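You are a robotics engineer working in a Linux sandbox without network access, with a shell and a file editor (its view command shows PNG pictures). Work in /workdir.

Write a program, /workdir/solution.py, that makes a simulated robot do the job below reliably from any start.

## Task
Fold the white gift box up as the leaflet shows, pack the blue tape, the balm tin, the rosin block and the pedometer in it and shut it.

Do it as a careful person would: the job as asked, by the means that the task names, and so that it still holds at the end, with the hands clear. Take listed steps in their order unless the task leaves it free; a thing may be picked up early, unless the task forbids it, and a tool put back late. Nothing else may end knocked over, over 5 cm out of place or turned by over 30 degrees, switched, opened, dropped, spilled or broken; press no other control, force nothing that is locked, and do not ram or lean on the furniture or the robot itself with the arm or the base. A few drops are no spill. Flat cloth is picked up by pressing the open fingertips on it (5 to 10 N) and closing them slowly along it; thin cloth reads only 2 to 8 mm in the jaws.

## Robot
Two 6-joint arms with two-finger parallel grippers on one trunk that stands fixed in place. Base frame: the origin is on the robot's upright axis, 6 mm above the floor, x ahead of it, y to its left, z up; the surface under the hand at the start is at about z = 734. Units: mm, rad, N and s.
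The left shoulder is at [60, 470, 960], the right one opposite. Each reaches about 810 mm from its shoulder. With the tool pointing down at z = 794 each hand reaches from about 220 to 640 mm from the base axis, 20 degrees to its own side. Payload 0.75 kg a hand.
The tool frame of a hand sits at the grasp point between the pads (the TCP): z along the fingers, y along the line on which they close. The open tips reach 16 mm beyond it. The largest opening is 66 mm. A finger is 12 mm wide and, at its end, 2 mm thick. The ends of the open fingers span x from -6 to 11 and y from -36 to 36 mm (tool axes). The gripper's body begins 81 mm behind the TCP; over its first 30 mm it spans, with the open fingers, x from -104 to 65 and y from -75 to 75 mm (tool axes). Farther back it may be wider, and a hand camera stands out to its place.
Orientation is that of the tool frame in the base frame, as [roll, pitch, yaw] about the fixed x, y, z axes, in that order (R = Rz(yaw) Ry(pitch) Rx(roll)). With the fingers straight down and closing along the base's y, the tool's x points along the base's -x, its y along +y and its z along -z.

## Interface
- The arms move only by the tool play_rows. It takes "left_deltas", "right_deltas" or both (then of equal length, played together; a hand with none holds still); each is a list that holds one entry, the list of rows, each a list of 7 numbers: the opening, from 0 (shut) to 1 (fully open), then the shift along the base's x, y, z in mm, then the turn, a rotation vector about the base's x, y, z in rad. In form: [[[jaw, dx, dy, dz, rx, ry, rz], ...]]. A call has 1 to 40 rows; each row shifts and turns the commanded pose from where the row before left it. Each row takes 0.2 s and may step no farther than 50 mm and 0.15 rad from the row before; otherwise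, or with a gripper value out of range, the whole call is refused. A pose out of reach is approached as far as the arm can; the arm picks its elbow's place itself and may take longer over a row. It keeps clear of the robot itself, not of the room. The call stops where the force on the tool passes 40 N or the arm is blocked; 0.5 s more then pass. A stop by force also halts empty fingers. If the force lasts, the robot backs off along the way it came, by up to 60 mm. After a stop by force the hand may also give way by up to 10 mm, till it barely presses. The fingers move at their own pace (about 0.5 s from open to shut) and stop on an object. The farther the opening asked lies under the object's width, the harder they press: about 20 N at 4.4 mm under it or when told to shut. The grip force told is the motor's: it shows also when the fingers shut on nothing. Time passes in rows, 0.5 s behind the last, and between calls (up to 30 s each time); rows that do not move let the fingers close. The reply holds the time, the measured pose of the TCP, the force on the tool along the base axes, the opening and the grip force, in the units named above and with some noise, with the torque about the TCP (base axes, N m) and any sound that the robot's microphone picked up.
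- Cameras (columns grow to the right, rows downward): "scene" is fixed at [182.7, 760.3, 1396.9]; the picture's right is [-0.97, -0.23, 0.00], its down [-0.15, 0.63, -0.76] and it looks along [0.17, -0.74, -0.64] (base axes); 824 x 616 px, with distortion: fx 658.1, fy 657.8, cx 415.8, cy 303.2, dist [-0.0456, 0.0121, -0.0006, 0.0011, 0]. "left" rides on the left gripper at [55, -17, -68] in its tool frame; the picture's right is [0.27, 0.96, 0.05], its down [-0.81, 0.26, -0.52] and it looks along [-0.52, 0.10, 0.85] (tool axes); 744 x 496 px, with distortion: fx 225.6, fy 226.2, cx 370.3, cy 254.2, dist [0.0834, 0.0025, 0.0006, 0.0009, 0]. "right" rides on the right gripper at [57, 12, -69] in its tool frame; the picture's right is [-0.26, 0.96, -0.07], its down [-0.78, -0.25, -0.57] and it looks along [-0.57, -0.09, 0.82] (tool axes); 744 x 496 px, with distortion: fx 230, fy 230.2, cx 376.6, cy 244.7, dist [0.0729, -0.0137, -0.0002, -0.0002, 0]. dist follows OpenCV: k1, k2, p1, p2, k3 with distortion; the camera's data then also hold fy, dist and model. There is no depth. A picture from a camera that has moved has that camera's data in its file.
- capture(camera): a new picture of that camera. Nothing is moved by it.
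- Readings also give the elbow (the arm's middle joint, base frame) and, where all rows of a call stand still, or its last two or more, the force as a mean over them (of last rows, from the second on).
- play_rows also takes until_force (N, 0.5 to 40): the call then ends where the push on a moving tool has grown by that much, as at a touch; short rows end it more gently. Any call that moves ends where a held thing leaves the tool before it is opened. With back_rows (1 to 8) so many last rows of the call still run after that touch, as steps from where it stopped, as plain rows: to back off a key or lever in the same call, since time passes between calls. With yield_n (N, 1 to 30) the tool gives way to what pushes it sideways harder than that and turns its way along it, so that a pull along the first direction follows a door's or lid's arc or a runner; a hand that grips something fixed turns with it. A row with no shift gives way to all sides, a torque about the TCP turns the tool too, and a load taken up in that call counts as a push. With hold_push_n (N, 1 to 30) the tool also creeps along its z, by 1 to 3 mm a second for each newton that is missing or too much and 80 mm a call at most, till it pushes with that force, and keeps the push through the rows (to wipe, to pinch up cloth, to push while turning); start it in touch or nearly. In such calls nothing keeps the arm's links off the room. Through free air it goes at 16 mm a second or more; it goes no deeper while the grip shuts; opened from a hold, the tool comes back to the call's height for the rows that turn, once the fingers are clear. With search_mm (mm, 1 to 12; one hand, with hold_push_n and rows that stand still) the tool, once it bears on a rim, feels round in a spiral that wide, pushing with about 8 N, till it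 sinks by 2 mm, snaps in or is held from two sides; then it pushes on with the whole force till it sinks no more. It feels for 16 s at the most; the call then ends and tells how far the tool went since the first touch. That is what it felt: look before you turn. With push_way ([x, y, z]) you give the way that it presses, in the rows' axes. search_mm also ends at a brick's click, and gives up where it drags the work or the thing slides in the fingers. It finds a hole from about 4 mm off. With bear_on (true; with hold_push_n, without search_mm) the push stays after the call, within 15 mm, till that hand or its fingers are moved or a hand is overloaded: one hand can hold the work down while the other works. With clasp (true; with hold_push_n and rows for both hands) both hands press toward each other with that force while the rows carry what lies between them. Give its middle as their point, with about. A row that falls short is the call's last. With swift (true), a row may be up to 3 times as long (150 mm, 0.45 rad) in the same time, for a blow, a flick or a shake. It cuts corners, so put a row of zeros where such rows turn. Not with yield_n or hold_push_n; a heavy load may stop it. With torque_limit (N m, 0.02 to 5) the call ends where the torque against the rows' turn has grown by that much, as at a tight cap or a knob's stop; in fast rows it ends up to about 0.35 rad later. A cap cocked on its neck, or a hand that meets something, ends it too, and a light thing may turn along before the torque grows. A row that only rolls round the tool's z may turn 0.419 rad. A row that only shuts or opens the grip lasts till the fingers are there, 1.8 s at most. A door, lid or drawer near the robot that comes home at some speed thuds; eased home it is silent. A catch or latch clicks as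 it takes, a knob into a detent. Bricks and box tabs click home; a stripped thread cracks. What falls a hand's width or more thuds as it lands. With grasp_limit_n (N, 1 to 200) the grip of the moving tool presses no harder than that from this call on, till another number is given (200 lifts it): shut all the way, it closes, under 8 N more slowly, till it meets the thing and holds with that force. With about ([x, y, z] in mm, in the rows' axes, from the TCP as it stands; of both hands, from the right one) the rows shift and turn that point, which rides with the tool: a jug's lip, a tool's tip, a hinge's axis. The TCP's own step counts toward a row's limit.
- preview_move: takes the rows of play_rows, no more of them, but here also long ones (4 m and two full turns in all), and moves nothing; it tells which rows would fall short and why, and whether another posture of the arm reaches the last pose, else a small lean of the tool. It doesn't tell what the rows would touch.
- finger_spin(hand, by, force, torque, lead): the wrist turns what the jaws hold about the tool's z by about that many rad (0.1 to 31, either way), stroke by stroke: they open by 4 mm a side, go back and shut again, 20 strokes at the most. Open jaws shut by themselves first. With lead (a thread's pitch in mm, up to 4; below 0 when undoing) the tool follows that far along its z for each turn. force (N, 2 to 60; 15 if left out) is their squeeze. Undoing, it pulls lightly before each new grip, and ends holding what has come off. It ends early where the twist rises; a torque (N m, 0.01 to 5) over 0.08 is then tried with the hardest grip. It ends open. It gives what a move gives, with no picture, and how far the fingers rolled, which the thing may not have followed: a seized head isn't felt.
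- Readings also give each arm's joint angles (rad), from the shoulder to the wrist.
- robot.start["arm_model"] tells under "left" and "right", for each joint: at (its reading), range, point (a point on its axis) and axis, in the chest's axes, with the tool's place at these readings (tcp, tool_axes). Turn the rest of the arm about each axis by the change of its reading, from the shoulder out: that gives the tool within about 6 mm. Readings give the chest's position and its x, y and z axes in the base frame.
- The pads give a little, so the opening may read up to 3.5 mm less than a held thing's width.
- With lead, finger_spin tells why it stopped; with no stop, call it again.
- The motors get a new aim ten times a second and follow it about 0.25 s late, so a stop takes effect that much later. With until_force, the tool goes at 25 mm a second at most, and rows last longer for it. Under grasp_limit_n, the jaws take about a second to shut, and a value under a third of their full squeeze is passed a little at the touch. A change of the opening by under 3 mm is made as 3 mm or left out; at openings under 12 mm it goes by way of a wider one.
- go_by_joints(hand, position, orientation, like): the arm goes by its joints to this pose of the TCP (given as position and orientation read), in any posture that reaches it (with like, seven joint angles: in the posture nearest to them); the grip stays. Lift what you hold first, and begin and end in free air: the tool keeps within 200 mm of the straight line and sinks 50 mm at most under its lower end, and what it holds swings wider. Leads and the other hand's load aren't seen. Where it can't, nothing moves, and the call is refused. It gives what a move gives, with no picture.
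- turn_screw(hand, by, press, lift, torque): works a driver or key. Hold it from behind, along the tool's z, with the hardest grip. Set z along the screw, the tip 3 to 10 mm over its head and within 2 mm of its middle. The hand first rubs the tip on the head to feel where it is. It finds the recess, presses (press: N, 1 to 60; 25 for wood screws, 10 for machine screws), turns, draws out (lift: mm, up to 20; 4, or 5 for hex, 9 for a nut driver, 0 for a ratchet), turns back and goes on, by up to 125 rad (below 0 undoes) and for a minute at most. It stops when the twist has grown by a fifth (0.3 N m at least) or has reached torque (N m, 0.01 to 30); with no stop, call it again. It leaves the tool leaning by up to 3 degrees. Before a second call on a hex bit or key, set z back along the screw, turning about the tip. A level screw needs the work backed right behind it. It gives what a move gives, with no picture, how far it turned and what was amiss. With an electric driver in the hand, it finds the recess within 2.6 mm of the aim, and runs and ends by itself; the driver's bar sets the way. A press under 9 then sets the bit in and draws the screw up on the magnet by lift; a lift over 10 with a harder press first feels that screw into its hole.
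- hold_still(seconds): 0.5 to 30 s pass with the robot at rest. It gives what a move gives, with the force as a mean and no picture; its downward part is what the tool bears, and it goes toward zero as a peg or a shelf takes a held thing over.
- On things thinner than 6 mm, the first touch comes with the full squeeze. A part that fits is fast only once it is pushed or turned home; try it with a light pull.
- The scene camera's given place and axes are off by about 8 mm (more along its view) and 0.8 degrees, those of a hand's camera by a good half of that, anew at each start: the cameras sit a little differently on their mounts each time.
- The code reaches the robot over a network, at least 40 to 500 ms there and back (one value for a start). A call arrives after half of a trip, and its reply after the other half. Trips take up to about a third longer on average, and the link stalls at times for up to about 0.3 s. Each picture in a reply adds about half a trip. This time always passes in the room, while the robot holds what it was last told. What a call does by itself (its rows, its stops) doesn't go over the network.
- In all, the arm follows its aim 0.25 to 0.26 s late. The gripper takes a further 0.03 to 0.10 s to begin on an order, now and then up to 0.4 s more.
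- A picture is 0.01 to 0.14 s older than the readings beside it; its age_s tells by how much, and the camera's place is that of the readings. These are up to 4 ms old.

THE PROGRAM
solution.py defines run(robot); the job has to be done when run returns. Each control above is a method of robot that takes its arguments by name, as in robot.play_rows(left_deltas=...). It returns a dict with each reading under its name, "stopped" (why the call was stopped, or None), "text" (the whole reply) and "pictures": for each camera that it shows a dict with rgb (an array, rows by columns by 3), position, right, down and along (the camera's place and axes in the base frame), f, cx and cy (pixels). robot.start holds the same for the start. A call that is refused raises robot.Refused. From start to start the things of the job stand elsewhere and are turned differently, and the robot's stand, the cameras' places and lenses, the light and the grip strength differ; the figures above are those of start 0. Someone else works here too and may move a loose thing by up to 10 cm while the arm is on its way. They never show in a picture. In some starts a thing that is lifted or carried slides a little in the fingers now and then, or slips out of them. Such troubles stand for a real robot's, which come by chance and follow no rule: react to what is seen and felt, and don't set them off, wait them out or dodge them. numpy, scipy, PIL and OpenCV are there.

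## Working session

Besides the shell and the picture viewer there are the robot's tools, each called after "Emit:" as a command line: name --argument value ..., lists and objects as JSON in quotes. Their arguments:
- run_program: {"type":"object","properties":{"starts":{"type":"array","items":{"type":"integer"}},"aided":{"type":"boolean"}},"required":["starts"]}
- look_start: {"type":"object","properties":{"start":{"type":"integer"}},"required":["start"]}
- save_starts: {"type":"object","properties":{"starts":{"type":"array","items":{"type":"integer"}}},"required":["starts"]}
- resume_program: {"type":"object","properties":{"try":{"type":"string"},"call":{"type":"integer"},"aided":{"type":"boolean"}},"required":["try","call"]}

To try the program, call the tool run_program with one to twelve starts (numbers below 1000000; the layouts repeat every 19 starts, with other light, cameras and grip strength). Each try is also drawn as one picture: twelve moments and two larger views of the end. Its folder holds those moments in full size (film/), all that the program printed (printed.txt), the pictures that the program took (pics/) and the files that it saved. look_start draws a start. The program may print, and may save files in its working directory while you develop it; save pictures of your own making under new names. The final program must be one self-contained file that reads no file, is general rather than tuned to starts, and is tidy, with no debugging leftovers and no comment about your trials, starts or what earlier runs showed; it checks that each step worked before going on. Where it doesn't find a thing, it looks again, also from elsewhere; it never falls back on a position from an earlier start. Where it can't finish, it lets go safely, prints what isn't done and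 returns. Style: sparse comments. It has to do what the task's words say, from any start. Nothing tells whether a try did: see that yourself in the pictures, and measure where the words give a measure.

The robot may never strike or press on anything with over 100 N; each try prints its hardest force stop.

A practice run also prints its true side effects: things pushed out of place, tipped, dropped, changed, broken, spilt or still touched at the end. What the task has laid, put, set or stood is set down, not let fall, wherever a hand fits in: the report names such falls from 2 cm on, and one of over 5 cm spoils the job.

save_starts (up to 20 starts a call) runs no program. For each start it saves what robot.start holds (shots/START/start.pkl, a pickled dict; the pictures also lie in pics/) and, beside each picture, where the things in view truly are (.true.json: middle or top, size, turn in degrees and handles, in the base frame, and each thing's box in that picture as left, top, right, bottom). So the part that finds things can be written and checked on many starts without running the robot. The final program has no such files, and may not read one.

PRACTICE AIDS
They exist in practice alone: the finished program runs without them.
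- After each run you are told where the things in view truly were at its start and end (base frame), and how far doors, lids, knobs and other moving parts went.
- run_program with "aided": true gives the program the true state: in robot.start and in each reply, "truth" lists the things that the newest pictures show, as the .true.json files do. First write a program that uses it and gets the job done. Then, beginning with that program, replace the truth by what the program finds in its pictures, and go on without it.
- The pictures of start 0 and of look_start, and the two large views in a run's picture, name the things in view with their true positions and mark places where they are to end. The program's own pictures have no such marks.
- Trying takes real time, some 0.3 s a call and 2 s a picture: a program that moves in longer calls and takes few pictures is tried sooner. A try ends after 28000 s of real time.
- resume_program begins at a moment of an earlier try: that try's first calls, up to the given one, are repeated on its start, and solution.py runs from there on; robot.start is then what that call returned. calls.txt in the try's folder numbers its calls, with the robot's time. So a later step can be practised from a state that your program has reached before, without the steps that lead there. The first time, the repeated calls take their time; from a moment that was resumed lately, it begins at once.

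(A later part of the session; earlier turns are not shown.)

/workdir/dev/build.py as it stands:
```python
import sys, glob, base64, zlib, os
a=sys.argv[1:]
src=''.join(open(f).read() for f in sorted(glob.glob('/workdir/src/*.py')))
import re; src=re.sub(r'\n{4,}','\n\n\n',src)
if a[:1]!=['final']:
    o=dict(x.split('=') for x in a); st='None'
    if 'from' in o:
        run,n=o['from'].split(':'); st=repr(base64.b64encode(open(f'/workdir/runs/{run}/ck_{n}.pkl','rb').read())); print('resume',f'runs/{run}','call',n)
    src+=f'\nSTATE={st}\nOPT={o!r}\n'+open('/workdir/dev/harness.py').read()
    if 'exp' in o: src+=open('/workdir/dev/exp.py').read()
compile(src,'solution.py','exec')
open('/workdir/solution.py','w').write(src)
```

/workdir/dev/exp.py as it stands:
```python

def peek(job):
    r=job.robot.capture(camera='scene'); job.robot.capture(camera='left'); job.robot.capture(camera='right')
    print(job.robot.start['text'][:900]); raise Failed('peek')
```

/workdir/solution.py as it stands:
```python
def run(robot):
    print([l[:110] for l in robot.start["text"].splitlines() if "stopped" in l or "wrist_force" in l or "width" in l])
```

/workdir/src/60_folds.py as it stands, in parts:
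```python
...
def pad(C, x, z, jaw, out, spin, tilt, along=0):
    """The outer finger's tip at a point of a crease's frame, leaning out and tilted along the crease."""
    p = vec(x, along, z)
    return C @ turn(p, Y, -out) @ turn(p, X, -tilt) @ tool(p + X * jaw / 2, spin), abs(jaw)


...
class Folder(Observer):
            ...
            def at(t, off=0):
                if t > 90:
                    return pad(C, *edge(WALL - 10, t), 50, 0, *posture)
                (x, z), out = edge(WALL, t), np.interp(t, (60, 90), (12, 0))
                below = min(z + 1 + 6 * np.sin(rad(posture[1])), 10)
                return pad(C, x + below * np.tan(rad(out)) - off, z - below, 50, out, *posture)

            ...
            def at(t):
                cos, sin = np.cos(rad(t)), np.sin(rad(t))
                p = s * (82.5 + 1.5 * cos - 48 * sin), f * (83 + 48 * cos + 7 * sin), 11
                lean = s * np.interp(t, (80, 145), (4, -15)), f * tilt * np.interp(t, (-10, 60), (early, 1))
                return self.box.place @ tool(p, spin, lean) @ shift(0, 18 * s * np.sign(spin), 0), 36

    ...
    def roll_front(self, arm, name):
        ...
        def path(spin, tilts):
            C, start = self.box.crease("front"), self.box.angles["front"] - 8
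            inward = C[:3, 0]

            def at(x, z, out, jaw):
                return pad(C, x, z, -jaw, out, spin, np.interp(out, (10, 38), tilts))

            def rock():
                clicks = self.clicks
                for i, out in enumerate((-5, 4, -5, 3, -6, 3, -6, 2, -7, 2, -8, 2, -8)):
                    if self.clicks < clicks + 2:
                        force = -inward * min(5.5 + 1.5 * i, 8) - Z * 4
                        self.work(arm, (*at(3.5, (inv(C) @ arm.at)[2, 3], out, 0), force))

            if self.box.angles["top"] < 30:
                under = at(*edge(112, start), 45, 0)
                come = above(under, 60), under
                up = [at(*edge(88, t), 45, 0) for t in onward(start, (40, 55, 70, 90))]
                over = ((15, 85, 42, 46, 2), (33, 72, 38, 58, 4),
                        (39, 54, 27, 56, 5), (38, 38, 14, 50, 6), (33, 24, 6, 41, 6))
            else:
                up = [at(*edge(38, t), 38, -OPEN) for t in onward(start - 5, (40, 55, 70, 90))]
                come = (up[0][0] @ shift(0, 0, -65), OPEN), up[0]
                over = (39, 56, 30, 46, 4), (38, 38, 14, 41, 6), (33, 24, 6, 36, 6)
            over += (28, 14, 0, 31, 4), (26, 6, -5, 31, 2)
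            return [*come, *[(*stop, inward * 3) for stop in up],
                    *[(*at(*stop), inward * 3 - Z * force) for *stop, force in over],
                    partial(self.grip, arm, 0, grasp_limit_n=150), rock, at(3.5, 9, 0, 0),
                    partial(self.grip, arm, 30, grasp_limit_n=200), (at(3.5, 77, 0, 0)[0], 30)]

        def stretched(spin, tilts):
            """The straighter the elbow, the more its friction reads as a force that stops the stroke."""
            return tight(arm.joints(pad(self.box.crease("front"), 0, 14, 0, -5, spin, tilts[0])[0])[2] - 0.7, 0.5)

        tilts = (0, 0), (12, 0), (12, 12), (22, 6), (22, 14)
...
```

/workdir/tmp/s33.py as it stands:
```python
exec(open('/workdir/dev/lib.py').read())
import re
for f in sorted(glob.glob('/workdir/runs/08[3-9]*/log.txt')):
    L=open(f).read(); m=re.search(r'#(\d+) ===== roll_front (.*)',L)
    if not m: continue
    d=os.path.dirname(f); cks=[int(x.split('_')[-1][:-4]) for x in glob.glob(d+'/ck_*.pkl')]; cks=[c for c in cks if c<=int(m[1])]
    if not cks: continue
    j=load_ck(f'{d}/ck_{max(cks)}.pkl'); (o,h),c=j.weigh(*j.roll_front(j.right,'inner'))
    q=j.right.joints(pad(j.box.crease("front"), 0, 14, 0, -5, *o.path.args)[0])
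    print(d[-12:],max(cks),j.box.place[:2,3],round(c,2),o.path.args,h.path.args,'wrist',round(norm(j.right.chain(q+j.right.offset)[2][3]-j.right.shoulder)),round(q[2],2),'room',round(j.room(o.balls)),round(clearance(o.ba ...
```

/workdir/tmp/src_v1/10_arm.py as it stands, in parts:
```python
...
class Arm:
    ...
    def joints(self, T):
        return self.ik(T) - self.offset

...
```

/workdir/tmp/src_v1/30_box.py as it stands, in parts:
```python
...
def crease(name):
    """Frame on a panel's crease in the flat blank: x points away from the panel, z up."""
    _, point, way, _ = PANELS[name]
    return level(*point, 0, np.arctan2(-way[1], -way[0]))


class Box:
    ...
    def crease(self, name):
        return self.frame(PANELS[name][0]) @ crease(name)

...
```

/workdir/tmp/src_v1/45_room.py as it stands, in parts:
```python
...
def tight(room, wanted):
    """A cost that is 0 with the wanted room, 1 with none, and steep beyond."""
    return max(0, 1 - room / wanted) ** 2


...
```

```bash
cd /workdir && sed -i 's/-5, \*o.path.args)\[0\])/-5, o.path.args[0], o.path.args[1][0])[0])/' tmp/s33.py && python3 tmp/s33.py | cut -c1-150; dev/p <<'E'
sub('src/60_folds.py','''            over += (28, 14, 0, 31, 4), (26, 6, -5, 31, 2)
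            return [*come, *[(*stop, inward * 3) for stop in up],
                    *[(*at(*stop), inward * 3 - Z * force) for *stop, force in over],
''','''            return [*come, *[(*stop, inward * 3) for stop in up],
                    *[(*at(*stop), inward * 3 - Z * force) for *stop, force in (*over, (28, 14, 0, 31, 4))],
                    (*at(25, 6, -5, 31), -Z * 2),
''')
E
python3 dev/build.py from=089_start217:379 to=fold_front vec=1
```

```text
/083_start70 424 [386.2  81.2] 0.31 (-90, (22, 6)) ((0, 60), 0, (20, -50)) wrist 535 1.18 room 38 22 | was cost 0.32 | r j1 0.10 room 81 [-90,12] |
/084_start66 406 [355.2  89. ] 0.36 (-90, (12, 0)) ((0, 60), 0, (20, -50)) wrist 551 1.06 room 40 21 | was cost 0.25 | r j1 0.13 room 79 [-90,12] |
/085_start77 365 [349.7  92.4] 0.35 (-90, (12, 0)) ((0, 60), 0, (20, -50)) wrist 551 1.06 room 42 23 | was cost 0.67 | r j1 0.18 room 38 [-90,12] |
/085_start78 383 [388.4  98.4] 0.43 (-90, (22, 6)) ((0, 60), 0, (20, -50)) wrist 552 1.06 room 41 20 | was cost 1.12 | r j1 0.04 room 39 [-90,12] |
/085_start80 417 [357.8 102.4] 0.76 (-90, (12, 0)) ((0, 60), 0, (20, -50)) wrist 564 0.96 room 42 18 | was cost 1.09 | r j4 0.13 room 37 [-90,12] |
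/085_start81 460 [387.2  75.8] 0.31 (-90, (22, 6)) ((0, 60), 0, (20, -50)) wrist 531 1.2 room 41 22 | was cost 0.49 | r j1 0.14 room 37 [-90,12] |
/085_start84 401 [370.7  89.2] 0.37 (-90, (22, 6)) ((0, 60), 0, (20, -50)) wrist 535 1.17 room 41 22 | was cost 0.65 | r j1 0.12 room 39 [-90,12] |
/085_start86 389 [393.   74.9] 0.31 (-90, (22, 6)) ((0, 60), 0, (20, -50)) wrist 533 1.19 room 41 22 | was cost 0.34 | r j1 0.14 room 37 [-90,12] |
/085_start87 375 [366.3  93.6] 0.56 (-90, (12, 0)) ((0, 60), 0, (20, -50)) wrist 560 0.99 room 42 19 | was cost 0.92 | r j1 0.13 room 38 [-90,12] |
/085_start88 487 [393.8  87.9] 0.4 (-90, (22, 6)) ((0, 60), 0, (20, -50)) wrist 546 1.09 room 41 19 | was cost 0.87 | r j1 0.08 room 36 [-90,12] |
/085_start90 387 [379.6 109.5] 0.76 (-90, (22, 6)) ((0, 60), 0, (20, -50)) wrist 559 0.97 room 40 17 | was cost 1.55 | r j1 0.01 room 36 [-90,12] |
/085_start91 444 [385.3  84.3] 0.59 (-90, (22, 6)) ((0, 60), 0, (20, -50)) wrist 541 1.13 room 41 17 | was cost 0.91 | r j1 0.11 room 37 [-90,12] |
/085_start92 363 [391.1  89.2] 0.49 (-90, (22, 6)) ((0, 60), 0, (20, -50)) wrist 546 1.09 room 41 18 | was cost 0.97 | r j1 0.07 room 35 [-90,12] |
/085_start94 339 [356.8  90.7] 0.39 (-90, (12, 0)) ((0, 60), 0, (20, -50)) wrist 553 1.03 room 42 21 | was cost 0.75 | r j1 0.17 room 40 [-90,12] |
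089_start213 433 [377.3  68.8] 0.3 (-90, (12, 0)) ((0, 60), 0, (20, -50)) wrist 545 1.12 room 42 23 | was cost 0.59 | r j1 0.20 room 37 [-90,12] |
089_start215 494 [340.4  91.1] 0.5 (-90, (12, 0)) ((0, 60), 0, (20, -50)) wrist 546 1.1 room 42 20 | was cost 0.71 | r j1 0.08 room 43 [-90,0] | 
089_start217 379 [365.9 106.3] 0.49 (-90, (22, 6)) ((0, 60), 0, (20, -50)) wrist 549 1.07 room 41 20 | was cost 0.92 | r j1 0.08 room 38 [-90,12] |
089_start218 384 [367.9  97.1] 0.46 (-90, (22, 6)) ((0, 60), 0, (20, -50)) wrist 542 1.12 room 41 19 | was cost 0.81 | r j1 0.10 room 38 [-90,12] |
089_start219 369 [358.4  72.7] 0.28 (-90, (12, 0)) ((0, 60), 0, (20, -50)) wrist 538 1.15 room 42 23 | was cost 0.40 | r j1 0.10 room 40 [-90,0] | 
resume runs/089_start217 call 379
```

Emit:
resume_program --try "runs/089_start217" --call 379 --aided true

```text
start 217: the program ran to its end; ended at 1124 s after 37 calls; force stops 0; side effects: none; picture: runs/095_start217/film.png
truly, at the start (base frame, mm): white gift box middle [320.0, 102.0, 744.0], turned -9.0 degrees; blue tape middle [461.0, -290.0, 757.0], turned -8.0 degrees; white gift box inside top [320.0, 104.0, 746.0], turned -9.0 degrees; balm tin middle [380.0, -179.0, 757.0], turned 179.0 degrees; rosin block middle [389.0, -257.0, 757.0], turned 99.0 degrees; pedometer middle [445.0, -153.0, 756.0], turned -63.0 degrees; white gift box front wall middle [303.0, -7.0, 744.0], turned to -0.0 degrees (shut 90.0, open 0.0); white gift box right side middle [425.0, 86.0, 744.0], turned to 0.0 degrees (shut 90.0, open 0.0); white gift box right front ear middle [407.0, -25.0, 744.0], turned to -0.0 degrees (shut 90.0, open 0.0); white gift box wall top middle [299.0, -35.0, 744.0], turned to -0.0 degrees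 (shut 90.0, open 0.0); white gift box inner wall middle [295.0, -61.0, 744.0], turned to 0.0 degrees (shut 90.0, open 0.0); white gift box left side middle [216.0, 118.0, 744.0], turned to 0.0 degrees (shut 90.0, open 0.0); white gift box left front ear middle [199.0, 7.0, 744.0], turned to -0.0 degrees (shut 90.0, open 0.0); gift goods tray middle [423.0, -227.0, 748.0], turned 10.0 degrees; white gift box back wall middle [337.0, 211.0, 744.0], turned to -0.0 degrees (shut 90.0, open 0.0); white gift box right back ear middle [441.0, 195.0, 744.0], turned to 0.0 degrees (shut 90.0, open 0.0)
truly, at the end (base frame, mm): white gift box middle [367.0, 103.0, 744.0], turned 9.0 degrees; blue tape middle [461.0, -290.0, 757.0], turned -8.0 degrees; white gift box inside top [366.0, 105.0, 746.0], turned 9.0 degrees; balm tin middle [380.0, -179.0, 757.0], turned 179.0 degrees; rosin block middle [389.0, -257.0, 757.0], turned 99.0 degrees; pedometer middle [445.0, -153.0, 756.0], turned -63.0 degrees; white gift box lid middle [334.0, 317.0, 744.0], turned to -0.0 degrees (shut 90.0, open 0.0); white gift box right back ear middle [436.0, 225.0, 768.0], turned to -9.6 degrees (shut 90.0, open 0.0); white gift box left back ear middle [263.0, 198.0, 768.0], turned to -15.0 degrees (shut 90.0, open 0.0); white gift box back wall middle [350.0, 213.0, 744.0], turned to 0.0 degrees (shut 90.0, open 0.0); white gift box right lid wing middle [429.0, 335.0, 745.0], turned to 1.3 degrees (shut 90.0, open 0.0); white gift box left lid wing middle [239.0, 306.0, 745.0], turned to 1.2 degrees (shut 90.0, open 0.0); white gift box lid flap middle [319.0, 417.0, 744.0], turned to 0.0 degrees (shut 90.0, open 0.0); gift goods tray middle [423.0, -227.0, 748.0], turned 10.0 degrees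; white gift box right side middle [448.0, 116.0, 768.0], turned to 88.8 degrees (shut 90.0, open 0.0); white gift box left side middle [286.0, 91.0, 768.0], turned to 89.8 degrees (shut 90.0, open 0.0)
truly, parts that move: white gift box front wall turns from 90 (shut) to 0 (open) degrees: -0 at the start, -0 to 90.5 on the way, 89.5 at the end; white gift box right side turns from 90 (shut) to 0 (open) degrees: 0 at the start, 0 to 90.3 on the way, 88.8 at the end; white gift box right front ear turns from 90 (shut) to 0 (open) degrees: -0 at the start, -0 to 90.4 on the way, 89.6 at the end; white gift box wall top turns from 90 (shut) to 0 (open) degrees: -0 at the start, -0 to 97.3 on the way, 79.8 at the end; white gift box inner wall turns from 90 (shut) to 0 (open) degrees: 0 at the start, 0 to 109.3 on the way, 99.2 at the end; white gift box left side turns from 90 (shut) to 0 (open) degrees: 0 at the start, 0 to 90.2 on the way, 89.8 at the end; white gift box left front ear turns from 90 (shut) to 0 (open) degrees: -0 at the start, -0 to 90.1 on the way, 89.6 at the end; white gift box back wall turns from 90 (shut) to 0 (open) degrees: -0 at the start, -0.1 to -0 on the way, 0 at the end
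roll DONE
```

```bash
cd /workdir && cut -c1-170 runs/095_start217/log.txt | tr -s ' ' | tail -n +9
```

```text
#392 glance (365,107,8) Ls=88 Rs=86 Lf=85 Rf=83 Lb=-15 Rb=-10 F=21 | err [0.5 0.3] 0.5 q 79 54 86
#393 l(1,54,3.8)e(-1,1,1)w0F(0,-0,-20)R(-7,7,-20)23 r(-0,-196,32.4)e(-0,1,0)w0F(2,2,-0)R(11,6,-6)14
#394 l(1,54,3.8)e(-1,1,1)w0F(0,-1,-21)R(-8,7,-22)24 r(-0,-98,86.2)e(-0,-21,79)w0F(-101,-89,-123)R(11,11,-4)17
#395 l(1,54,4.2)e(-1,1,1)w0F(0,-2,-22)R(2,-3,-4)5 r(0,-72,13.9)e(0,5,7)w30F(-1,-9,-0)R(-1,-2,-0)2
#395 [ stopped in row 29 (right hand): the held thing left the tool; the commanded pose is now the measured one ]
#397 l(1,54,4.0)e(-2,1,1)w0F(0,-2,-21)R(-5,7,-12)15 r(-2,-74,8.2)e(-2,3,1)w30F(2,-2,-2)R(11,16,-4)20
#398 l(1,56,4.0)e(-2,3,1)w0F(-1,-6,-23)R(-4,4,-14)15 r(0,-80,7.9)e(0,-3,1)w9F(2,2,-4)R(12,19,-7)24
#399 l(-2,54,4.1)e(-5,0,1)w0F(2,1,-21)R(-3,6,-13)15 r(-5,-85,7.6)e(-5,-2,-0)w9F(5,-5,-6)R(-6,-16,4)18
#400 l(-3,53,4.1)e(-6,-1,1)w0F(2,2,-20)R(-3,8,-12)15 r(-7,-86,7.1)e(-7,-3,-0)w8F(7,-3,-9)R(-14,-26,4)30
#401 l(-3,53,4.0)e(-6,-1,1)w0F(3,3,-19)R(-3,9,-12)15 r(-8,-87,7.0)e(-8,-4,-0)w9F(9,-4,-9)R(11,10,-9)17
#402 l(-4,53,4.0)e(-6,-1,1)w0F(3,3,-19)R(-3,9,-13)16 r(-8,-87,6.3)e(-8,-4,-1)w8F(7,-4,-9)R(-14,-29,4)32
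#403 l(-4,52,4.0)e(-6,-1,1)w0F(3,3,-19)R(-3,8,-12)14 r(-8,-89,6.2)e(-8,-6,-0)w9F(9,-5,-8)R(13,12,-10)20
#403 [ heard: click, click ]
#404 l(-2,54,3.8)e(-5,1,1)w0F(2,1,-21)R(-3,6,-17)18 r(-4,-87,5.6)e(-4,-4,-3)w8F(3,0,1)R(-9,-15,4)18
#405 l(-2,54,3.8)e(-5,1,1)w0F(2,1,-20)R(-4,5,-17)18 r(-3,-86,6.6)e(-3,-3,-3)w30F(2,-0,2)R(-7,-10,9)15
#406 l(-2,54,3.8)e(-5,1,1)w0F(2,1,-21)R(-3,5,-17)18 r(-0,-84,74.8)e(-0,-1,-2)w30F(2,0,1)R(-0,1,9)9
#408 l(5,49,68.9)e(3,-5,6)w0F(0,-3,-7)R(2,-1,9)10
#414 see (362,104,9) Ls=90 Rs=89 Lf=90 Rf=90 Lb=-15 Rb=-10 F=90 T=80 I=99 | err [ 1.8 -0.7] 0.4 Lf-4 Rf-7 q 553 148 569
#416 >> DONE
```

```bash
cd /workdir && dev/p <<'E'
sub('src/60_folds.py','''            return tight(arm.joints(pad(self.box.crease("front"), 0, 14, 0, -5, spin, tilts[0])[0])[2] - 0.7, 0.5)
''','''            elbow = arm.joints(pad(self.box.crease("front"), 0, 14, 0, -5, spin, tilts[0])[0])[2]
            return 2 * tight(elbow - 0.7, 0.5)
''')
E
cat dev/station.py | cut -c1-220; cat dev/mock.py | cut -c1-200 | tail -20
```

```text
"""costs of the planned ops (solution.py as built) at several box places: station.py x,y,yaw ..."""
import pickle, numpy as np, os, sys, io, contextlib, multiprocessing as mp
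os.environ['OMP_NUM_THREADS']='1'; os.chdir('/workdir/tmp/mock')
def one(st):
    G={'__name__':'sol'}; exec(compile(open('/workdir/solution.py').read(),'/workdir/solution.py','exec'),G)
    class Robot:
        Refused=RuntimeError; start=pickle.load(open('/workdir/shots/0/start.pkl','rb'))
        def rep(s,**k): return dict(s.start)
        preview_move=play_rows=go_by_joints=capture=hold_still=rep
    G['MOCK']=True; J=G['Job']; out=[]; cs=[]
    def play(j,paths,*a,**k):
        for arm,p in paths.items(): arm.q=arm.goal=p[-1][0]; arm.jaw=arm.width=p[-1][1]
    def goto(j,arm,T,jaw): play(j,{arm:[(arm.joints(T),jaw)]})
    def leave(j,arm,*a,**k): goto(j,arm,arm.rest,0)
    def choose(j,*a,**k): r=G['_choose'](j,*a,worst=1e9); cs.append(j.cost); return r
    def ck(j,name): out.append(name+' '+'/'.join(f'{min(c,9.9):.1f}' for c in cs)); cs.clear()
    J.play,J.goto,J.leave,J.choose=play,goto,leave,choose; J.sync=J.settle=lambda *a,**k:None; G['checkpoint']=ck; G['carry']=lambda *a:0; G['T_']=lambda *a,**k:{}
    e=G[G['OPT']['exp']]
    def ex(j):
        j.box.place=G['level'](st[0],st[1],j.box.place[2,3],np.radians(st[2]))
        for a in j.arms: leave(j,a)
        e(j)
    G[G['OPT']['exp']]=ex; o=io.StringIO()
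    with contextlib.redirect_stdout(o): G['run'](Robot())
    return f'{st} '+' '.join(out)+' '+o.getvalue()[-150:].strip()
from itertools import product
sts=[s for a in sys.argv[1:] for s in product(*[list(map(int,p.split('/'))) for p in a.split(',')])]
with mp.Pool() as p: print('\n'.join(p.map(one,sts)))
    j.calibrate_arms()
    for a in j.arms: list(j.overviews(a))
    j.table=table_of(S); j.things,j.tray=j.table.leaflet,j.table.tray
    for g in j.goods: g.on=inv(j.tray)@at(g.name,z+2.5)
def find_goods(j,goods,*places):
    next(j.views_of(places[0]))
    for g in goods:
        if g.on is not None: g.place=j.tray@g.on
@wrap(Job,'transfer')
def _(old,j,g,o):
    HELD[0]=g.width; old(j,g,o); HELD[0]=0; g.on=None; g.place=shift(*o.stops[2][0][:2,3],z)
Observer.find_blank,Observer.map_table,Observer.find_goods=find_blank,map_table,find_goods
Observer.look=Observer.picture=Observer.touch=lambda *a:1; Observer.sight_blank=lambda *a:1; Observer.find_tray=lambda j:next(j.views_of(j.tray)); Good.find=lambda g,*a:True
@wrap(Job,'fold_front')
def _(old,j):
    j.clicks=2; old(j)
run(Robot())''',G)
    return f'{s}: {o.getvalue().strip()} calls {G["JOB"][0].robot.n}'
with mp.Pool(2,maxtasksperchild=1) as p:
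    for r in p.imap(one,map(int,sys.argv[1:])): print(r,flush=True)
```

```bash
cd /workdir && python3 dev/build.py && time timeout 570 python3 dev/mock.py $(seq 100 118) | sed -E 's/(start|fold|strai|bend|trans|pinch|holds) //g' | cut -c1-230
```

```text
100: [392,90,8 c59.8] [382,90,8 c2.4] holds(28.8) roll [430,35,9 c3.0] [440,35,12 c2.0] raise(2.1) [410,35,20 c1.3] [410,215,20 c0.6] closi DONE calls 632
101: [372,100,11 c7.8] [372,100,11 c7.8] [372,60,11 c1.6] [362,110,8 c1.9] roll [400,65,9 c3.5] [410,65,12 c2.1] raise(2.1) [410,35,20 c1.3] closi DONE calls 630
102: [382,80,8 c2.9] [382,80,8 c2.9] roll [430,45,9 c3.1] [430,45,12 c2.1] raise(2.1) [410,35,20 c1.4] closi DONE calls 598
103: [372,90,11 c3.6] [372,80,11 c3.6] roll [420,45,12 c3.4] [420,45,15 c2.1] raise(2.1) [410,25,20 c1.4] closi DONE calls 599
104: [382,110,8 c5.9] [382,90,8 c2.8] holds(27.3) roll [430,35,9 c3.2] [440,35,12 c2.1] raise(2.1) [390,45,23 c1.1] [420,75,14 c0.6] closi DONE calls 627
105: [382,130,5 c26.2] [382,90,8 c2.1] holds(17.8) roll [420,35,6 c3.0] [430,35,9 c2.1] raise(2.2) [420,45,23 c1.4] trans(1.7) [420,125,23 c0.2] closi DONE calls 622
106: [382,90,8 c2.7] [382,90,8 c2.7] roll [430,35,9 c3.1] [440,35,12 c2.1] raise(2.1) [420,35,20 c1.6] closi DONE calls 598
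107: [372,120,8 c14.5] [382,90,8 c2.8] roll [430,35,9 c3.2] [440,35,12 c2.1] raise(2.1) [390,45,23 c1.1] [420,95,23 c0.9] closi DONE calls 630
108: [382,90,8 c2.3] [382,90,8 c2.3] roll [430,45,9 c3.0] [430,45,12 c2.0] raise(2.1) [420,45,23 c1.5] closi DONE calls 597
109: [382,90,8 c2.7] [382,90,8 c2.5] roll [430,35,9 c3.1] [440,35,12 c2.1] raise(2.1) [410,25,20 c1.4] closi DONE calls 592
110: [382,120,-6 c36.5] [392,90,8 c2.4] holds(23.3) roll [430,45,9 c3.1] [430,45,12 c2.0] raise(2.1) [420,35,23 c1.5] [420,145,23 c0.2] closi DONE calls 625
111: [382,90,8 c2.6] [382,90,8 c2.6] roll [430,35,9 c3.1] [440,35,12 c2.1] raise(2.1) [410,25,20 c1.4] closi DONE calls 593
112: [382,90,8 c2.2] [382,90,8 c2.2] roll [440,45,9 c3.0] [450,45,9 c2.0] raise(2.0) [420,45,23 c1.4] closi DONE calls 598
113: [382,100,8 c2.8] [382,90,8 c2.4] roll [430,35,9 c3.1] [440,35,12 c2.0] raise(2.1) [410,25,20 c1.4] closi DONE calls 595
114: [382,90,8 c2.5] [382,90,8 c2.5] roll [430,35,9 c3.1] [440,35,12 c2.1] raise(2.1) [410,25,20 c1.4] closi DONE calls 594
115: [382,90,8 c2.2] [382,90,8 c2.2] roll [430,45,6 c3.1] [440,45,9 c2.1] raise(2.1) [420,45,23 c1.4] closi DONE calls 595
116: [382,100,8 c2.6] [382,90,8 c2.3] roll [430,35,9 c3.0] [440,35,12 c2.0] raise(2.1) [420,35,23 c1.5] closi DONE calls 592
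117: [392,100,5 c3.5] [392,90,8 c2.9] roll [430,35,9 c3.1] [440,35,12 c2.1] raise(2.1) [410,25,20 c1.4] closi DONE calls 592
118: [372,70,11 c4.2] [372,70,11 c4.2] [372,60,11 c2.3] roll [410,35,3 c3.4] [410,35,9 c2.3] raise(2.3) [400,15,20 c1.4] closi DONE calls 594
real	8m13.851s
user	15m51.515s
sys	0m1.152s
```

```bash
cd /workdir && python3 dev/build.py from=089_start217:692
```

```text
resume runs/089_start217 call 692
```

Emit:
resume_program --try "runs/089_start217" --call 692 --aided true

```text
start 217: the program ran to its end; ended at 1939 s after 47 calls; force stops 0; side effects: none; picture: runs/096_start217/film.png
truly, at the start (base frame, mm): white gift box middle [320.0, 102.0, 744.0], turned -9.0 degrees; blue tape middle [461.0, -290.0, 757.0], turned -8.0 degrees; white gift box inside top [320.0, 104.0, 746.0], turned -9.0 degrees; balm tin middle [380.0, -179.0, 757.0], turned 179.0 degrees; rosin block middle [389.0, -257.0, 757.0], turned 99.0 degrees; pedometer middle [445.0, -153.0, 756.0], turned -63.0 degrees; white gift box front wall middle [303.0, -7.0, 744.0], turned to -0.0 degrees (shut 90.0, open 0.0); white gift box right side middle [425.0, 86.0, 744.0], turned to 0.0 degrees (shut 90.0, open 0.0); white gift box right front ear middle [407.0, -25.0, 744.0], turned to -0.0 degrees (shut 90.0, open 0.0); white gift box wall top middle [299.0, -35.0, 744.0], turned to -0.0 degrees (shut 90.0, open 0.0); white gift box inner wall middle [295.0, -61.0, 744.0], turned to 0.0 degrees (shut 90.0, open 0.0); white gift box left side middle [216.0, 118.0, 744.0], turned to 0.0 degrees (shut 90.0, open 0.0); white gift box left front ear middle [199.0, 7.0, 744.0], turned to -0.0 degrees (shut 90.0, open 0.0); gift goods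 tray middle [423.0, -227.0, 748.0], turned 10.0 degrees; white gift box back wall middle [337.0, 211.0, 744.0], turned to -0.0 degrees (shut 90.0, open 0.0); white gift box right back ear middle [441.0, 195.0, 744.0], turned to 0.0 degrees (shut 90.0, open 0.0)
truly, at the end (base frame, mm): white gift box inside top [415.0, 14.0, 746.0], turned 13.0 degrees; gift goods tray middle [423.0, -227.0, 748.0], turned 10.0 degrees; white gift box back wall middle [396.0, 98.0, 768.0], turned to 87.5 degrees (shut 90.0, open 0.0); white gift box right back ear middle [450.0, 106.0, 768.0], turned to 89.4 degrees (shut 90.0, open 0.0); white gift box wall top middle [434.0, -69.0, 793.0], turned to 79.6 degrees (shut 90.0, open 0.0); gift box leaflet middle [626.0, 203.0, 875.0], turned -82.0 degrees; white gift box front wall middle [435.0, -72.0, 768.0], turned to 89.5 degrees (shut 90.0, open 0.0); white gift box inner wall middle [433.0, -65.0, 770.0], turned to 99.4 degrees (shut 90.0, open 0.0); white gift box lid flap middle [432.0, -61.0, 766.0], turned to 84.9 degrees (shut 90.0, open 0.0); white gift box lid middle [414.0, 19.0, 789.0], turned to 94.8 degrees (shut 90.0, open 0.0); white gift box left side middle [336.0, -6.0, 768.0], turned to 89.6 degrees (shut 90.0, open 0.0); white gift box left lid wing middle [339.0, 0.0, 770.0], turned to 89.6 degrees (shut 90.0, open 0.0); white gift box right lid wing middle [490.0, 34.0, 770.0], turned to 87.9 degrees (shut 90.0, open 0.0); white gift box right side middle [495.0, 30.0, 768.0], turned to 90.0 degrees (shut 90.0, open 0.0)
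truly, parts that move: white gift box front wall turns from 90 (shut) to 0 (open) degrees: -0 at the start, -0 to 90.5 on the way, 89.5 at the end; white gift box right side turns from 90 (shut) to 0 (open) degrees: 0 at the start, 0 to 90.2 on the way, 90 at the end; white gift box right front ear turns from 90 (shut) to 0 (open) degrees: -0 at the start, -0 to 90.2 on the way, 89.6 at the end; white gift box wall top turns from 90 (shut) to 0 (open) degrees: -0 at the start, -0 to 96.7 on the way, 79.6 at the end; white gift box inner wall turns from 90 (shut) to 0 (open) degrees: 0 at the start, 0 to 111.3 on the way, 99.4 at the end; white gift box left side turns from 90 (shut) to 0 (open) degrees: 0 at the start, 0 to 90.2 on the way, 89.6 at the end; white gift box left front ear turns from 90 (shut) to 0 (open) degrees: -0 at the start, -0 to 90.3 on the way, 89.6 at the end; white gift box back wall turns from 90 (shut) to 0 (open) degrees: -0 at the start, -2 to 90.5 on the way, 87.5 at the end
[410,15,13 c0.6] pinch closi DONE
```

```bash
cd /workdir && cut -c1-170 runs/096_start217/log.txt | tr -s ' ' | tail -n 26
```

```text
#702 r(-4,-86,24.7)e(-3,-2,-3)w8F(0,-0,3)17
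#703 r(14,-95,26.2)e(-1,-1,-2)w8F(1,1,0)23
#704 r(15,-95,27.3)e(0,-1,-1)w36F(0,1,0)8
#705 r(15,-96,80.0)e(0,-1,-3)w36F(0,1,2)8
#711 see (411,15,13) Ls=90 Rs=91 Lf=90 Rf=88 Lb=82 Rb=89 F=90 T=80 I=99 B=16 lid=10 Lw=90 Rw=88 flap=69 | err [ 0.7 -0.5] 0.4 q 518 282 554
#711 ===== closings cost 0.21 | l j2 0.28 room 33 [0,15] | r j1 0.37 room 58 [0,0,48] | apart 109
#713 glance (411,15,13) Ls=90 Rs=90 Lf=88 Rf=88 Lb=82 Rb=89 F=90 T=80 I=99 B=17 lid=9 Lw=91 Rw=88 flap=69 | err [0.9 0.4] 0.5 q 72 70 86
#714 r(2,-99,44.5)e(2,0,3)w0F(-1,-1,-1)7
#715 r(0,-99,43.0)e(0,0,1)w0F(-0,-0,-1)10
#716 r(-1,-90,41.4)e(-1,-0,-1)w0F(0,0,1)15
#717 r(-1,-89,41.4)e(-1,0,-1)w0F(-0,0,1)15
#718 r(-1,-89,41.4)e(-1,0,-1)w0F(-0,0,1)15
#719 l(-0,171,153.2)e(1,104,98)w0F(-48,-231,-212)9 r(-1,-89,41.4)e(-1,0,-1)w0F(-0,0,1)15
#720 l(-1,55,65.0)e(0,-11,9)w19F(-48,-108,-39)17 r(-1,-89,41.2)e(-1,0,-1)w0F(-0,0,1)15
#721 l(-2,67,52.5)e(-0,0,-3)w48F(1,1,-2)12 r(-1,-89,41.2)e(-1,0,-1)w0F(-0,0,1)14
#722 l(-2,67,52.7)e(0,0,-3)w48F(0,2,-1)13 r(-1,-91,107.7)e(-1,-1,-2)w0F(-1,0,1)16
#723 l(-2,67,52.6)e(0,0,-3)w48F(0,2,-1)12 r(2,-67,84.7)e(2,-1,-0)w0F(1,6,-1)18
#724 l(-1,64,50.5)e(1,-1,1)w51F(-1,-3,-5)18 r(0,-68,73.1)e(0,1,-2)w0F(-0,1,1)5
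#725 l(-1,62,47.9)e(1,-2,2)w52F(-1,-1,-4)15 r(0,-69,63.4)e(0,1,-1)w0F(-1,1,0)6
#726 l(-1,62,45.0)e(1,-2,2)w52F(-1,-2,-4)17 r(-0,-70,52.8)e(-0,1,-1)w0F(1,4,0)11
#727 l(-1,62,44.6)e(1,-2,1)w52F(-1,-1,-4)16 r(-1,-99,70.5)e(-1,1,-1)w0F(-0,-2,1)18
#728 l(-1,65,32.8)e(1,1,-2)w56F(-1,4,-10)16 r(-1,-100,70.6)e(-1,0,-1)w0F(0,-2,1)18
#730 l(-1,65,32.8)e(1,1,-2)w56F(-1,4,-10)16 r(-0,-101,110.4)e(-0,-1,-2)w0F(0,1,1)8
#732 l(-1,63,112.4)e(1,-0,-3)w55F(-0,1,2)8
#737 see (411,13,13) Ls=90 Rs=93 Lf=90 Rf=88 Lb=82 Rb=89 F=90 T=80 I=99 B=88 lid=95 Lw=90 Rw=89 flap=85 | err [ 0.7 -0.7] 0.4 lid-6 q 499 160 546
#739 >> DONE
```

```bash
cd /workdir; awk 'length($0)>120' src/*.py; python3 dev/build.py
```

```text
(no output)
```

Emit:
run_program --starts '[221,222,223,224,225,226,227,228,229,230,231,232]' --aided true

```text
start 221: the program ran to its end; ended at 2000 s after 727 calls; force stops 0; side effects: none; picture: runs/097_start221/film.png
truly, at the start (base frame, mm): white gift box middle [347.0, 205.0, 737.0], turned 7.0 degrees; blue tape middle [417.0, -108.0, 750.0], turned 106.0 degrees; white gift box inside top [347.0, 207.0, 739.0], turned 7.0 degrees; balm tin middle [498.0, -173.0, 750.0], turned 44.0 degrees; rosin block middle [375.0, -151.0, 750.0], turned -125.0 degrees; pedometer middle [416.0, -216.0, 749.0], turned 23.0 degrees; gift goods tray middle [424.0, -158.0, 741.0], turned 120.0 degrees; white gift box front wall middle [360.0, 95.0, 737.0], turned to -0.0 degrees (shut 90.0, open 0.0); white gift box wall top middle [364.0, 68.0, 737.0], turned to -0.0 degrees (shut 90.0, open 0.0); white gift box inner wall middle [367.0, 41.0, 737.0], turned to 0.0 degrees (shut 90.0, open 0.0); white gift box left front ear middle [256.0,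 81.0, 737.0], turned to -0.0 degrees (shut 90.0, open 0.0); white gift box left side middle [243.0, 193.0, 737.0], turned to 0.0 degrees (shut 90.0, open 0.0); white gift box right front ear middle [465.0, 105.0, 737.0], turned to -0.0 degrees (shut 90.0, open 0.0); white gift box right side middle [452.0, 217.0, 737.0], turned to 0.0 degrees (shut 90.0, open 0.0); white gift box back wall middle [335.0, 315.0, 737.0], turned to -0.0 degrees (shut 90.0, open 0.0); white gift box left back ear middle [230.0, 302.0, 737.0], turned to 0.0 degrees (shut 90.0, open 0.0)
truly, at the end (base frame, mm): white gift box inside top [409.0, 82.0, 739.0], turned 13.0 degrees; white gift box back wall middle [390.0, 166.0, 761.0], turned to 87.5 degrees (shut 90.0, open 0.0); white gift box right back ear middle [444.0, 174.0, 761.0], turned to 89.4 degrees (shut 90.0, open 0.0); white gift box lid middle [408.0, 87.0, 782.0], turned to 94.8 degrees (shut 90.0, open 0.0); gift goods tray middle [424.0, -157.0, 741.0], turned 119.0 degrees; white gift box left lid wing middle [333.0, 67.0, 763.0], turned to 88.7 degrees (shut 90.0, open 0.0); white gift box left side middle [330.0, 62.0, 761.0], turned to 90.3 degrees (shut 90.0, open 0.0); white gift box right lid wing middle [484.0, 103.0, 763.0], turned to 88.0 degrees (shut 90.0, open 0.0); white gift box right side middle [489.0, 99.0, 761.0], turned to 89.6 degrees (shut 90.0, open 0.0); white gift box wall top middle [429.0, -1.0, 786.0], turned to 79.8 degrees (shut 90.0, open 0.0); white gift box inner wall middle [428.0, 3.0, 763.0], turned to 99.3 degrees (shut 90.0, open 0.0); white gift box front wall middle [429.0, -4.0, 761.0], turned to 89.5 degrees (shut 90.0, open 0.0); gift box leaflet middle [711.0, 310.0, 868.0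], turned -95.0 degrees
truly, parts that move: white gift box front wall turns from 90 (shut) to 0 (open) degrees: -0 at the start, -0 to 90.5 on the way, 89.5 at the end; white gift box wall top turns from 90 (shut) to 0 (open) degrees: -0 at the start, -0 to 97.1 on the way, 79.8 at the end; white gift box inner wall turns from 90 (shut) to 0 (open) degrees: 0 at the start, 0 to 110.2 on the way, 99.3 at the end; white gift box left front ear turns from 90 (shut) to 0 (open) degrees: -0 at the start, -44.5 to 145.5 on the way, 89.6 at the end; white gift box left side turns from 90 (shut) to 0 (open) degrees: 0 at the start, 0 to 150.6 on the way, 90.3 at the end; white gift box right front ear turns from 90 (shut) to 0 (open) degrees: -0 at the start, -27.9 to 145.6 on the way, 89.6 at the end; white gift box right side turns from 90 (shut) to 0 (open) degrees: 0 at the start, 0 to 146.5 on the way, 89.6 at the end; white gift box back wall turns from 90 (shut) to 0 (open) degrees: -0 at the start, -2 to 90.5 on the way, 87.5 at the end
[382,120,5 c13.7] [382,90,8 c2.5] pinch holds start start fold(1.6) fold fold fold strai start roll [430,35,6 c3.2] pinch fold fold [428,22,12 c2.2] raise(2.2) [390,45,23 c0.9] pinch bend bend bend trans trans trans trans [407,84,13 c0.6] pinch pinch closi DONE

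start 222: the program ran to its end; ended at 1946 s after 764 calls; force stops 0; side effects: none; picture: runs/097_start222/film.png
truly, at the start (base frame, mm): white gift box middle [374.0, 41.0, 737.0], turned -40.0 degrees; blue tape middle [428.0, -215.0, 749.0], turned 57.0 degrees; white gift box inside top [375.0, 43.0, 738.0], turned -40.0 degrees; balm tin middle [511.0, -216.0, 749.0], turned 97.0 degrees; rosin block middle [507.0, -334.0, 749.0], turned 21.0 degrees; pedometer middle [428.0, -293.0, 748.0], turned -141.0 degrees; white gift box front wall middle [303.0, -44.0, 737.0], turned to -0.0 degrees (shut 90.0, open 0.0); white gift box wall top middle [286.0, -65.0, 737.0], turned to -0.0 degrees (shut 90.0, open 0.0); white gift box left front ear middle [221.0, 23.0, 737.0], turned to -0.0 degrees (shut 90.0, open 0.0); white gift box inner wall middle [269.0, -85.0, 737.0], turned to 0.0 degrees (shut 90.0, open 0.0); white gift box left side middle [293.0, 109.0, 737.0], turned to 0.0 degrees (shut 90.0, open 0.0); gift goods tray middle [471.0, -270.0, 740.0], turned 171.0 degrees; white gift box right front ear middle [383.0, -112.0, 737.0], turned to -0.0 degrees (shut 90.0, open 0.0); white gift box right side middle [455.0, -26.0, 737.0], turned to 0.0 degrees (shut 90.0, open 0.0); white gift box back wall middle [445.0, 127.0, 737.0], turned to -0.0 degrees (shut 90.0, open 0.0); white gift box left back ear middle [363.0, 194.0, 737.0], turned to 0.0 degrees (shut 90.0, open 0.0)
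truly, at the end (base frame, mm): white gift box inside top [414.0, 29.0, 738.0], turned 20.0 degrees; gift goods tray middle [471.0, -269.0, 740.0], turned 171.0 degrees; white gift box back wall middle [384.0, 109.0, 761.0], turned to 87.5 degrees (shut 90.0, open 0.0); white gift box right back ear middle [436.0, 124.0, 761.0], turned to 89.4 degrees (shut 90.0, open 0.0); white gift box wall top middle [443.0, -51.0, 786.0], turned to 78.7 degrees (shut 90.0, open 0.0); white gift box lid middle [412.0, 34.0, 782.0], turned to 94.8 degrees (shut 90.0, open 0.0); white gift box front wall middle [444.0, -54.0, 761.0], turned to 89.5 degrees (shut 90.0, open 0.0); white gift box inner wall middle [442.0, -48.0, 763.0], turned to 100.3 degrees (shut 90.0, open 0.0); white gift box right lid wing middle [485.0, 58.0, 763.0], turned to 88.8 degrees (shut 90.0, open 0.0); white gift box right side middle [491.0, 55.0, 761.0], turned to 89.6 degrees (shut 90.0, open 0.0); white gift box left lid wing middle [340.0, 5.0, 763.0], turned to 88.9 degrees (shut 90.0, open 0.0); white gift box left side middle [338.0, -1.0, 761.0], turned to 90.3 degrees (shut 90.0, open 0.0)
truly, parts that move: white gift box front wall turns from 90 (shut) to 0 (open) degrees: -0 at the start, -0 to 90.5 on the way, 89.5 at the end; white gift box wall top turns from 90 (shut) to 0 (open) degrees: -0 at the start, -0.1 to 97.5 on the way, 78.7 at the end; white gift box left front ear turns from 90 (shut) to 0 (open) degrees: -0 at the start, -26.9 to 146.5 on the way, 89.6 at the end; white gift box inner wall turns from 90 (shut) to 0 (open) degrees: 0 at the start, 0 to 111.3 on the way, 100.3 at the end; white gift box left side turns from 90 (shut) to 0 (open) degrees: 0 at the start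, 0 to 145.7 on the way, 90.3 at the end; white gift box right front ear turns from 90 (shut) to 0 (open) degrees: -0 at the start, -19.9 to 147.6 on the way, 89.6 at the end; white gift box right side turns from 90 (shut) to 0 (open) degrees: 0 at the start, 0 to 143.2 on the way, 89.6 at the end; white gift box back wall turns from 90 (shut) to 0 (open) degrees: -0 at the start, -2 to 90.5 on the way, 87.5 at the end
[382,90,8 c2.7] [382,90,8 c2.7] holds holds [393,112,4 c0.5] holds start start fold fold fold fold strai strai start roll [430,35,6 c3.1] pinch fold fold [427,23,8 c2.2] raise(2.3) [390,45,23 c0.9] pinch bend bend bend trans trans trans trans [411,25,20 c0.8] pinch closi DONE

start 223: the program ran to its end; ended at 2218 s after 770 calls; force stops 0; side effects: none; picture: runs/097_start223/film.png
truly, at the start (base frame, mm): white gift box middle [406.0, 88.0, 732.0], turned 27.0 degrees; blue tape middle [366.0, -247.0, 744.0], turned -18.0 degrees; white gift box inside top [406.0, 89.0, 733.0], turned 27.0 degrees; balm tin middle [431.0, -277.0, 744.0], turned 97.0 degrees; rosin block middle [359.0, -170.0, 744.0], turned 177.0 degrees; pedometer middle [447.0, -179.0, 743.0], turned 75.0 degrees; gift goods tray middle [404.0, -224.0, 735.0], turned 1.0 degrees; white gift box left side middle [312.0, 40.0, 732.0], turned to 0.0 degrees (shut 90.0, open 0.0); white gift box left back ear middle [263.0, 139.0, 732.0], turned to 0.0 degrees (shut 90.0, open 0.0); white gift box left front ear middle [363.0, -60.0, 732.0], turned to -0.0 degrees (shut 90.0, open 0.0); white gift box inner wall middle [481.0, -60.0, 732.0], turned to 0.0 degrees (shut 90.0, open 0.0); white gift box back wall middle [357.0, 187.0, 732.0], turned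 to -0.0 degrees (shut 90.0, open 0.0); white gift box front wall middle [456.0, -11.0, 732.0], turned to -0.0 degrees (shut 90.0, open 0.0); white gift box wall top middle [469.0, -36.0, 732.0], turned to -0.0 degrees (shut 90.0, open 0.0); white gift box left lid wing middle [222.0, 241.0, 732.0], turned to 0.0 degrees (shut 90.0, open 0.0); white gift box right side middle [501.0, 135.0, 732.0], turned to 0.0 degrees (shut 90.0, open 0.0)
truly, at the end (base frame, mm): white gift box inside top [409.0, 54.0, 733.0], turned 12.0 degrees; gift goods tray middle [404.0, -224.0, 735.0], turned 1.0 degrees; white gift box back wall middle [391.0, 139.0, 756.0], turned to 87.5 degrees (shut 90.0, open 0.0); white gift box right back ear middle [445.0, 146.0, 756.0], turned to 89.4 degrees (shut 90.0, open 0.0); white gift box lid middle [408.0, 60.0, 776.0], turned to 94.8 degrees (shut 90.0, open 0.0); white gift box left lid wing middle [333.0, 41.0, 758.0], turned to 89.6 degrees (shut 90.0, open 0.0); white gift box wall top middle [427.0, -29.0, 780.0], turned to 79.7 degrees (shut 90.0, open 0.0); white gift box left side middle [330.0, 36.0, 756.0], turned to 90.5 degrees (shut 90.0, open 0.0); white gift box right lid wing middle [484.0, 74.0, 758.0], turned to 87.9 degrees (shut 90.0, open 0.0); white gift box right side middle [489.0, 70.0, 756.0], turned to 89.6 degrees (shut 90.0, open 0.0); white gift box front wall middle [427.0, -32.0, 756.0], turned to 89.5 degrees (shut 90.0, open 0.0); white gift box inner wall middle [426.0, -25.0, 757.0], turned to 99.3 degrees (shut 90.0, open 0.0); gift box leaflet middle [676.0, 223.0, 863.0], turned -85.0 degrees; white gift box right front ear middle [478.0, -18.0, 756.0], turned to 89.6 degrees (shut 90.0, open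 0.0)
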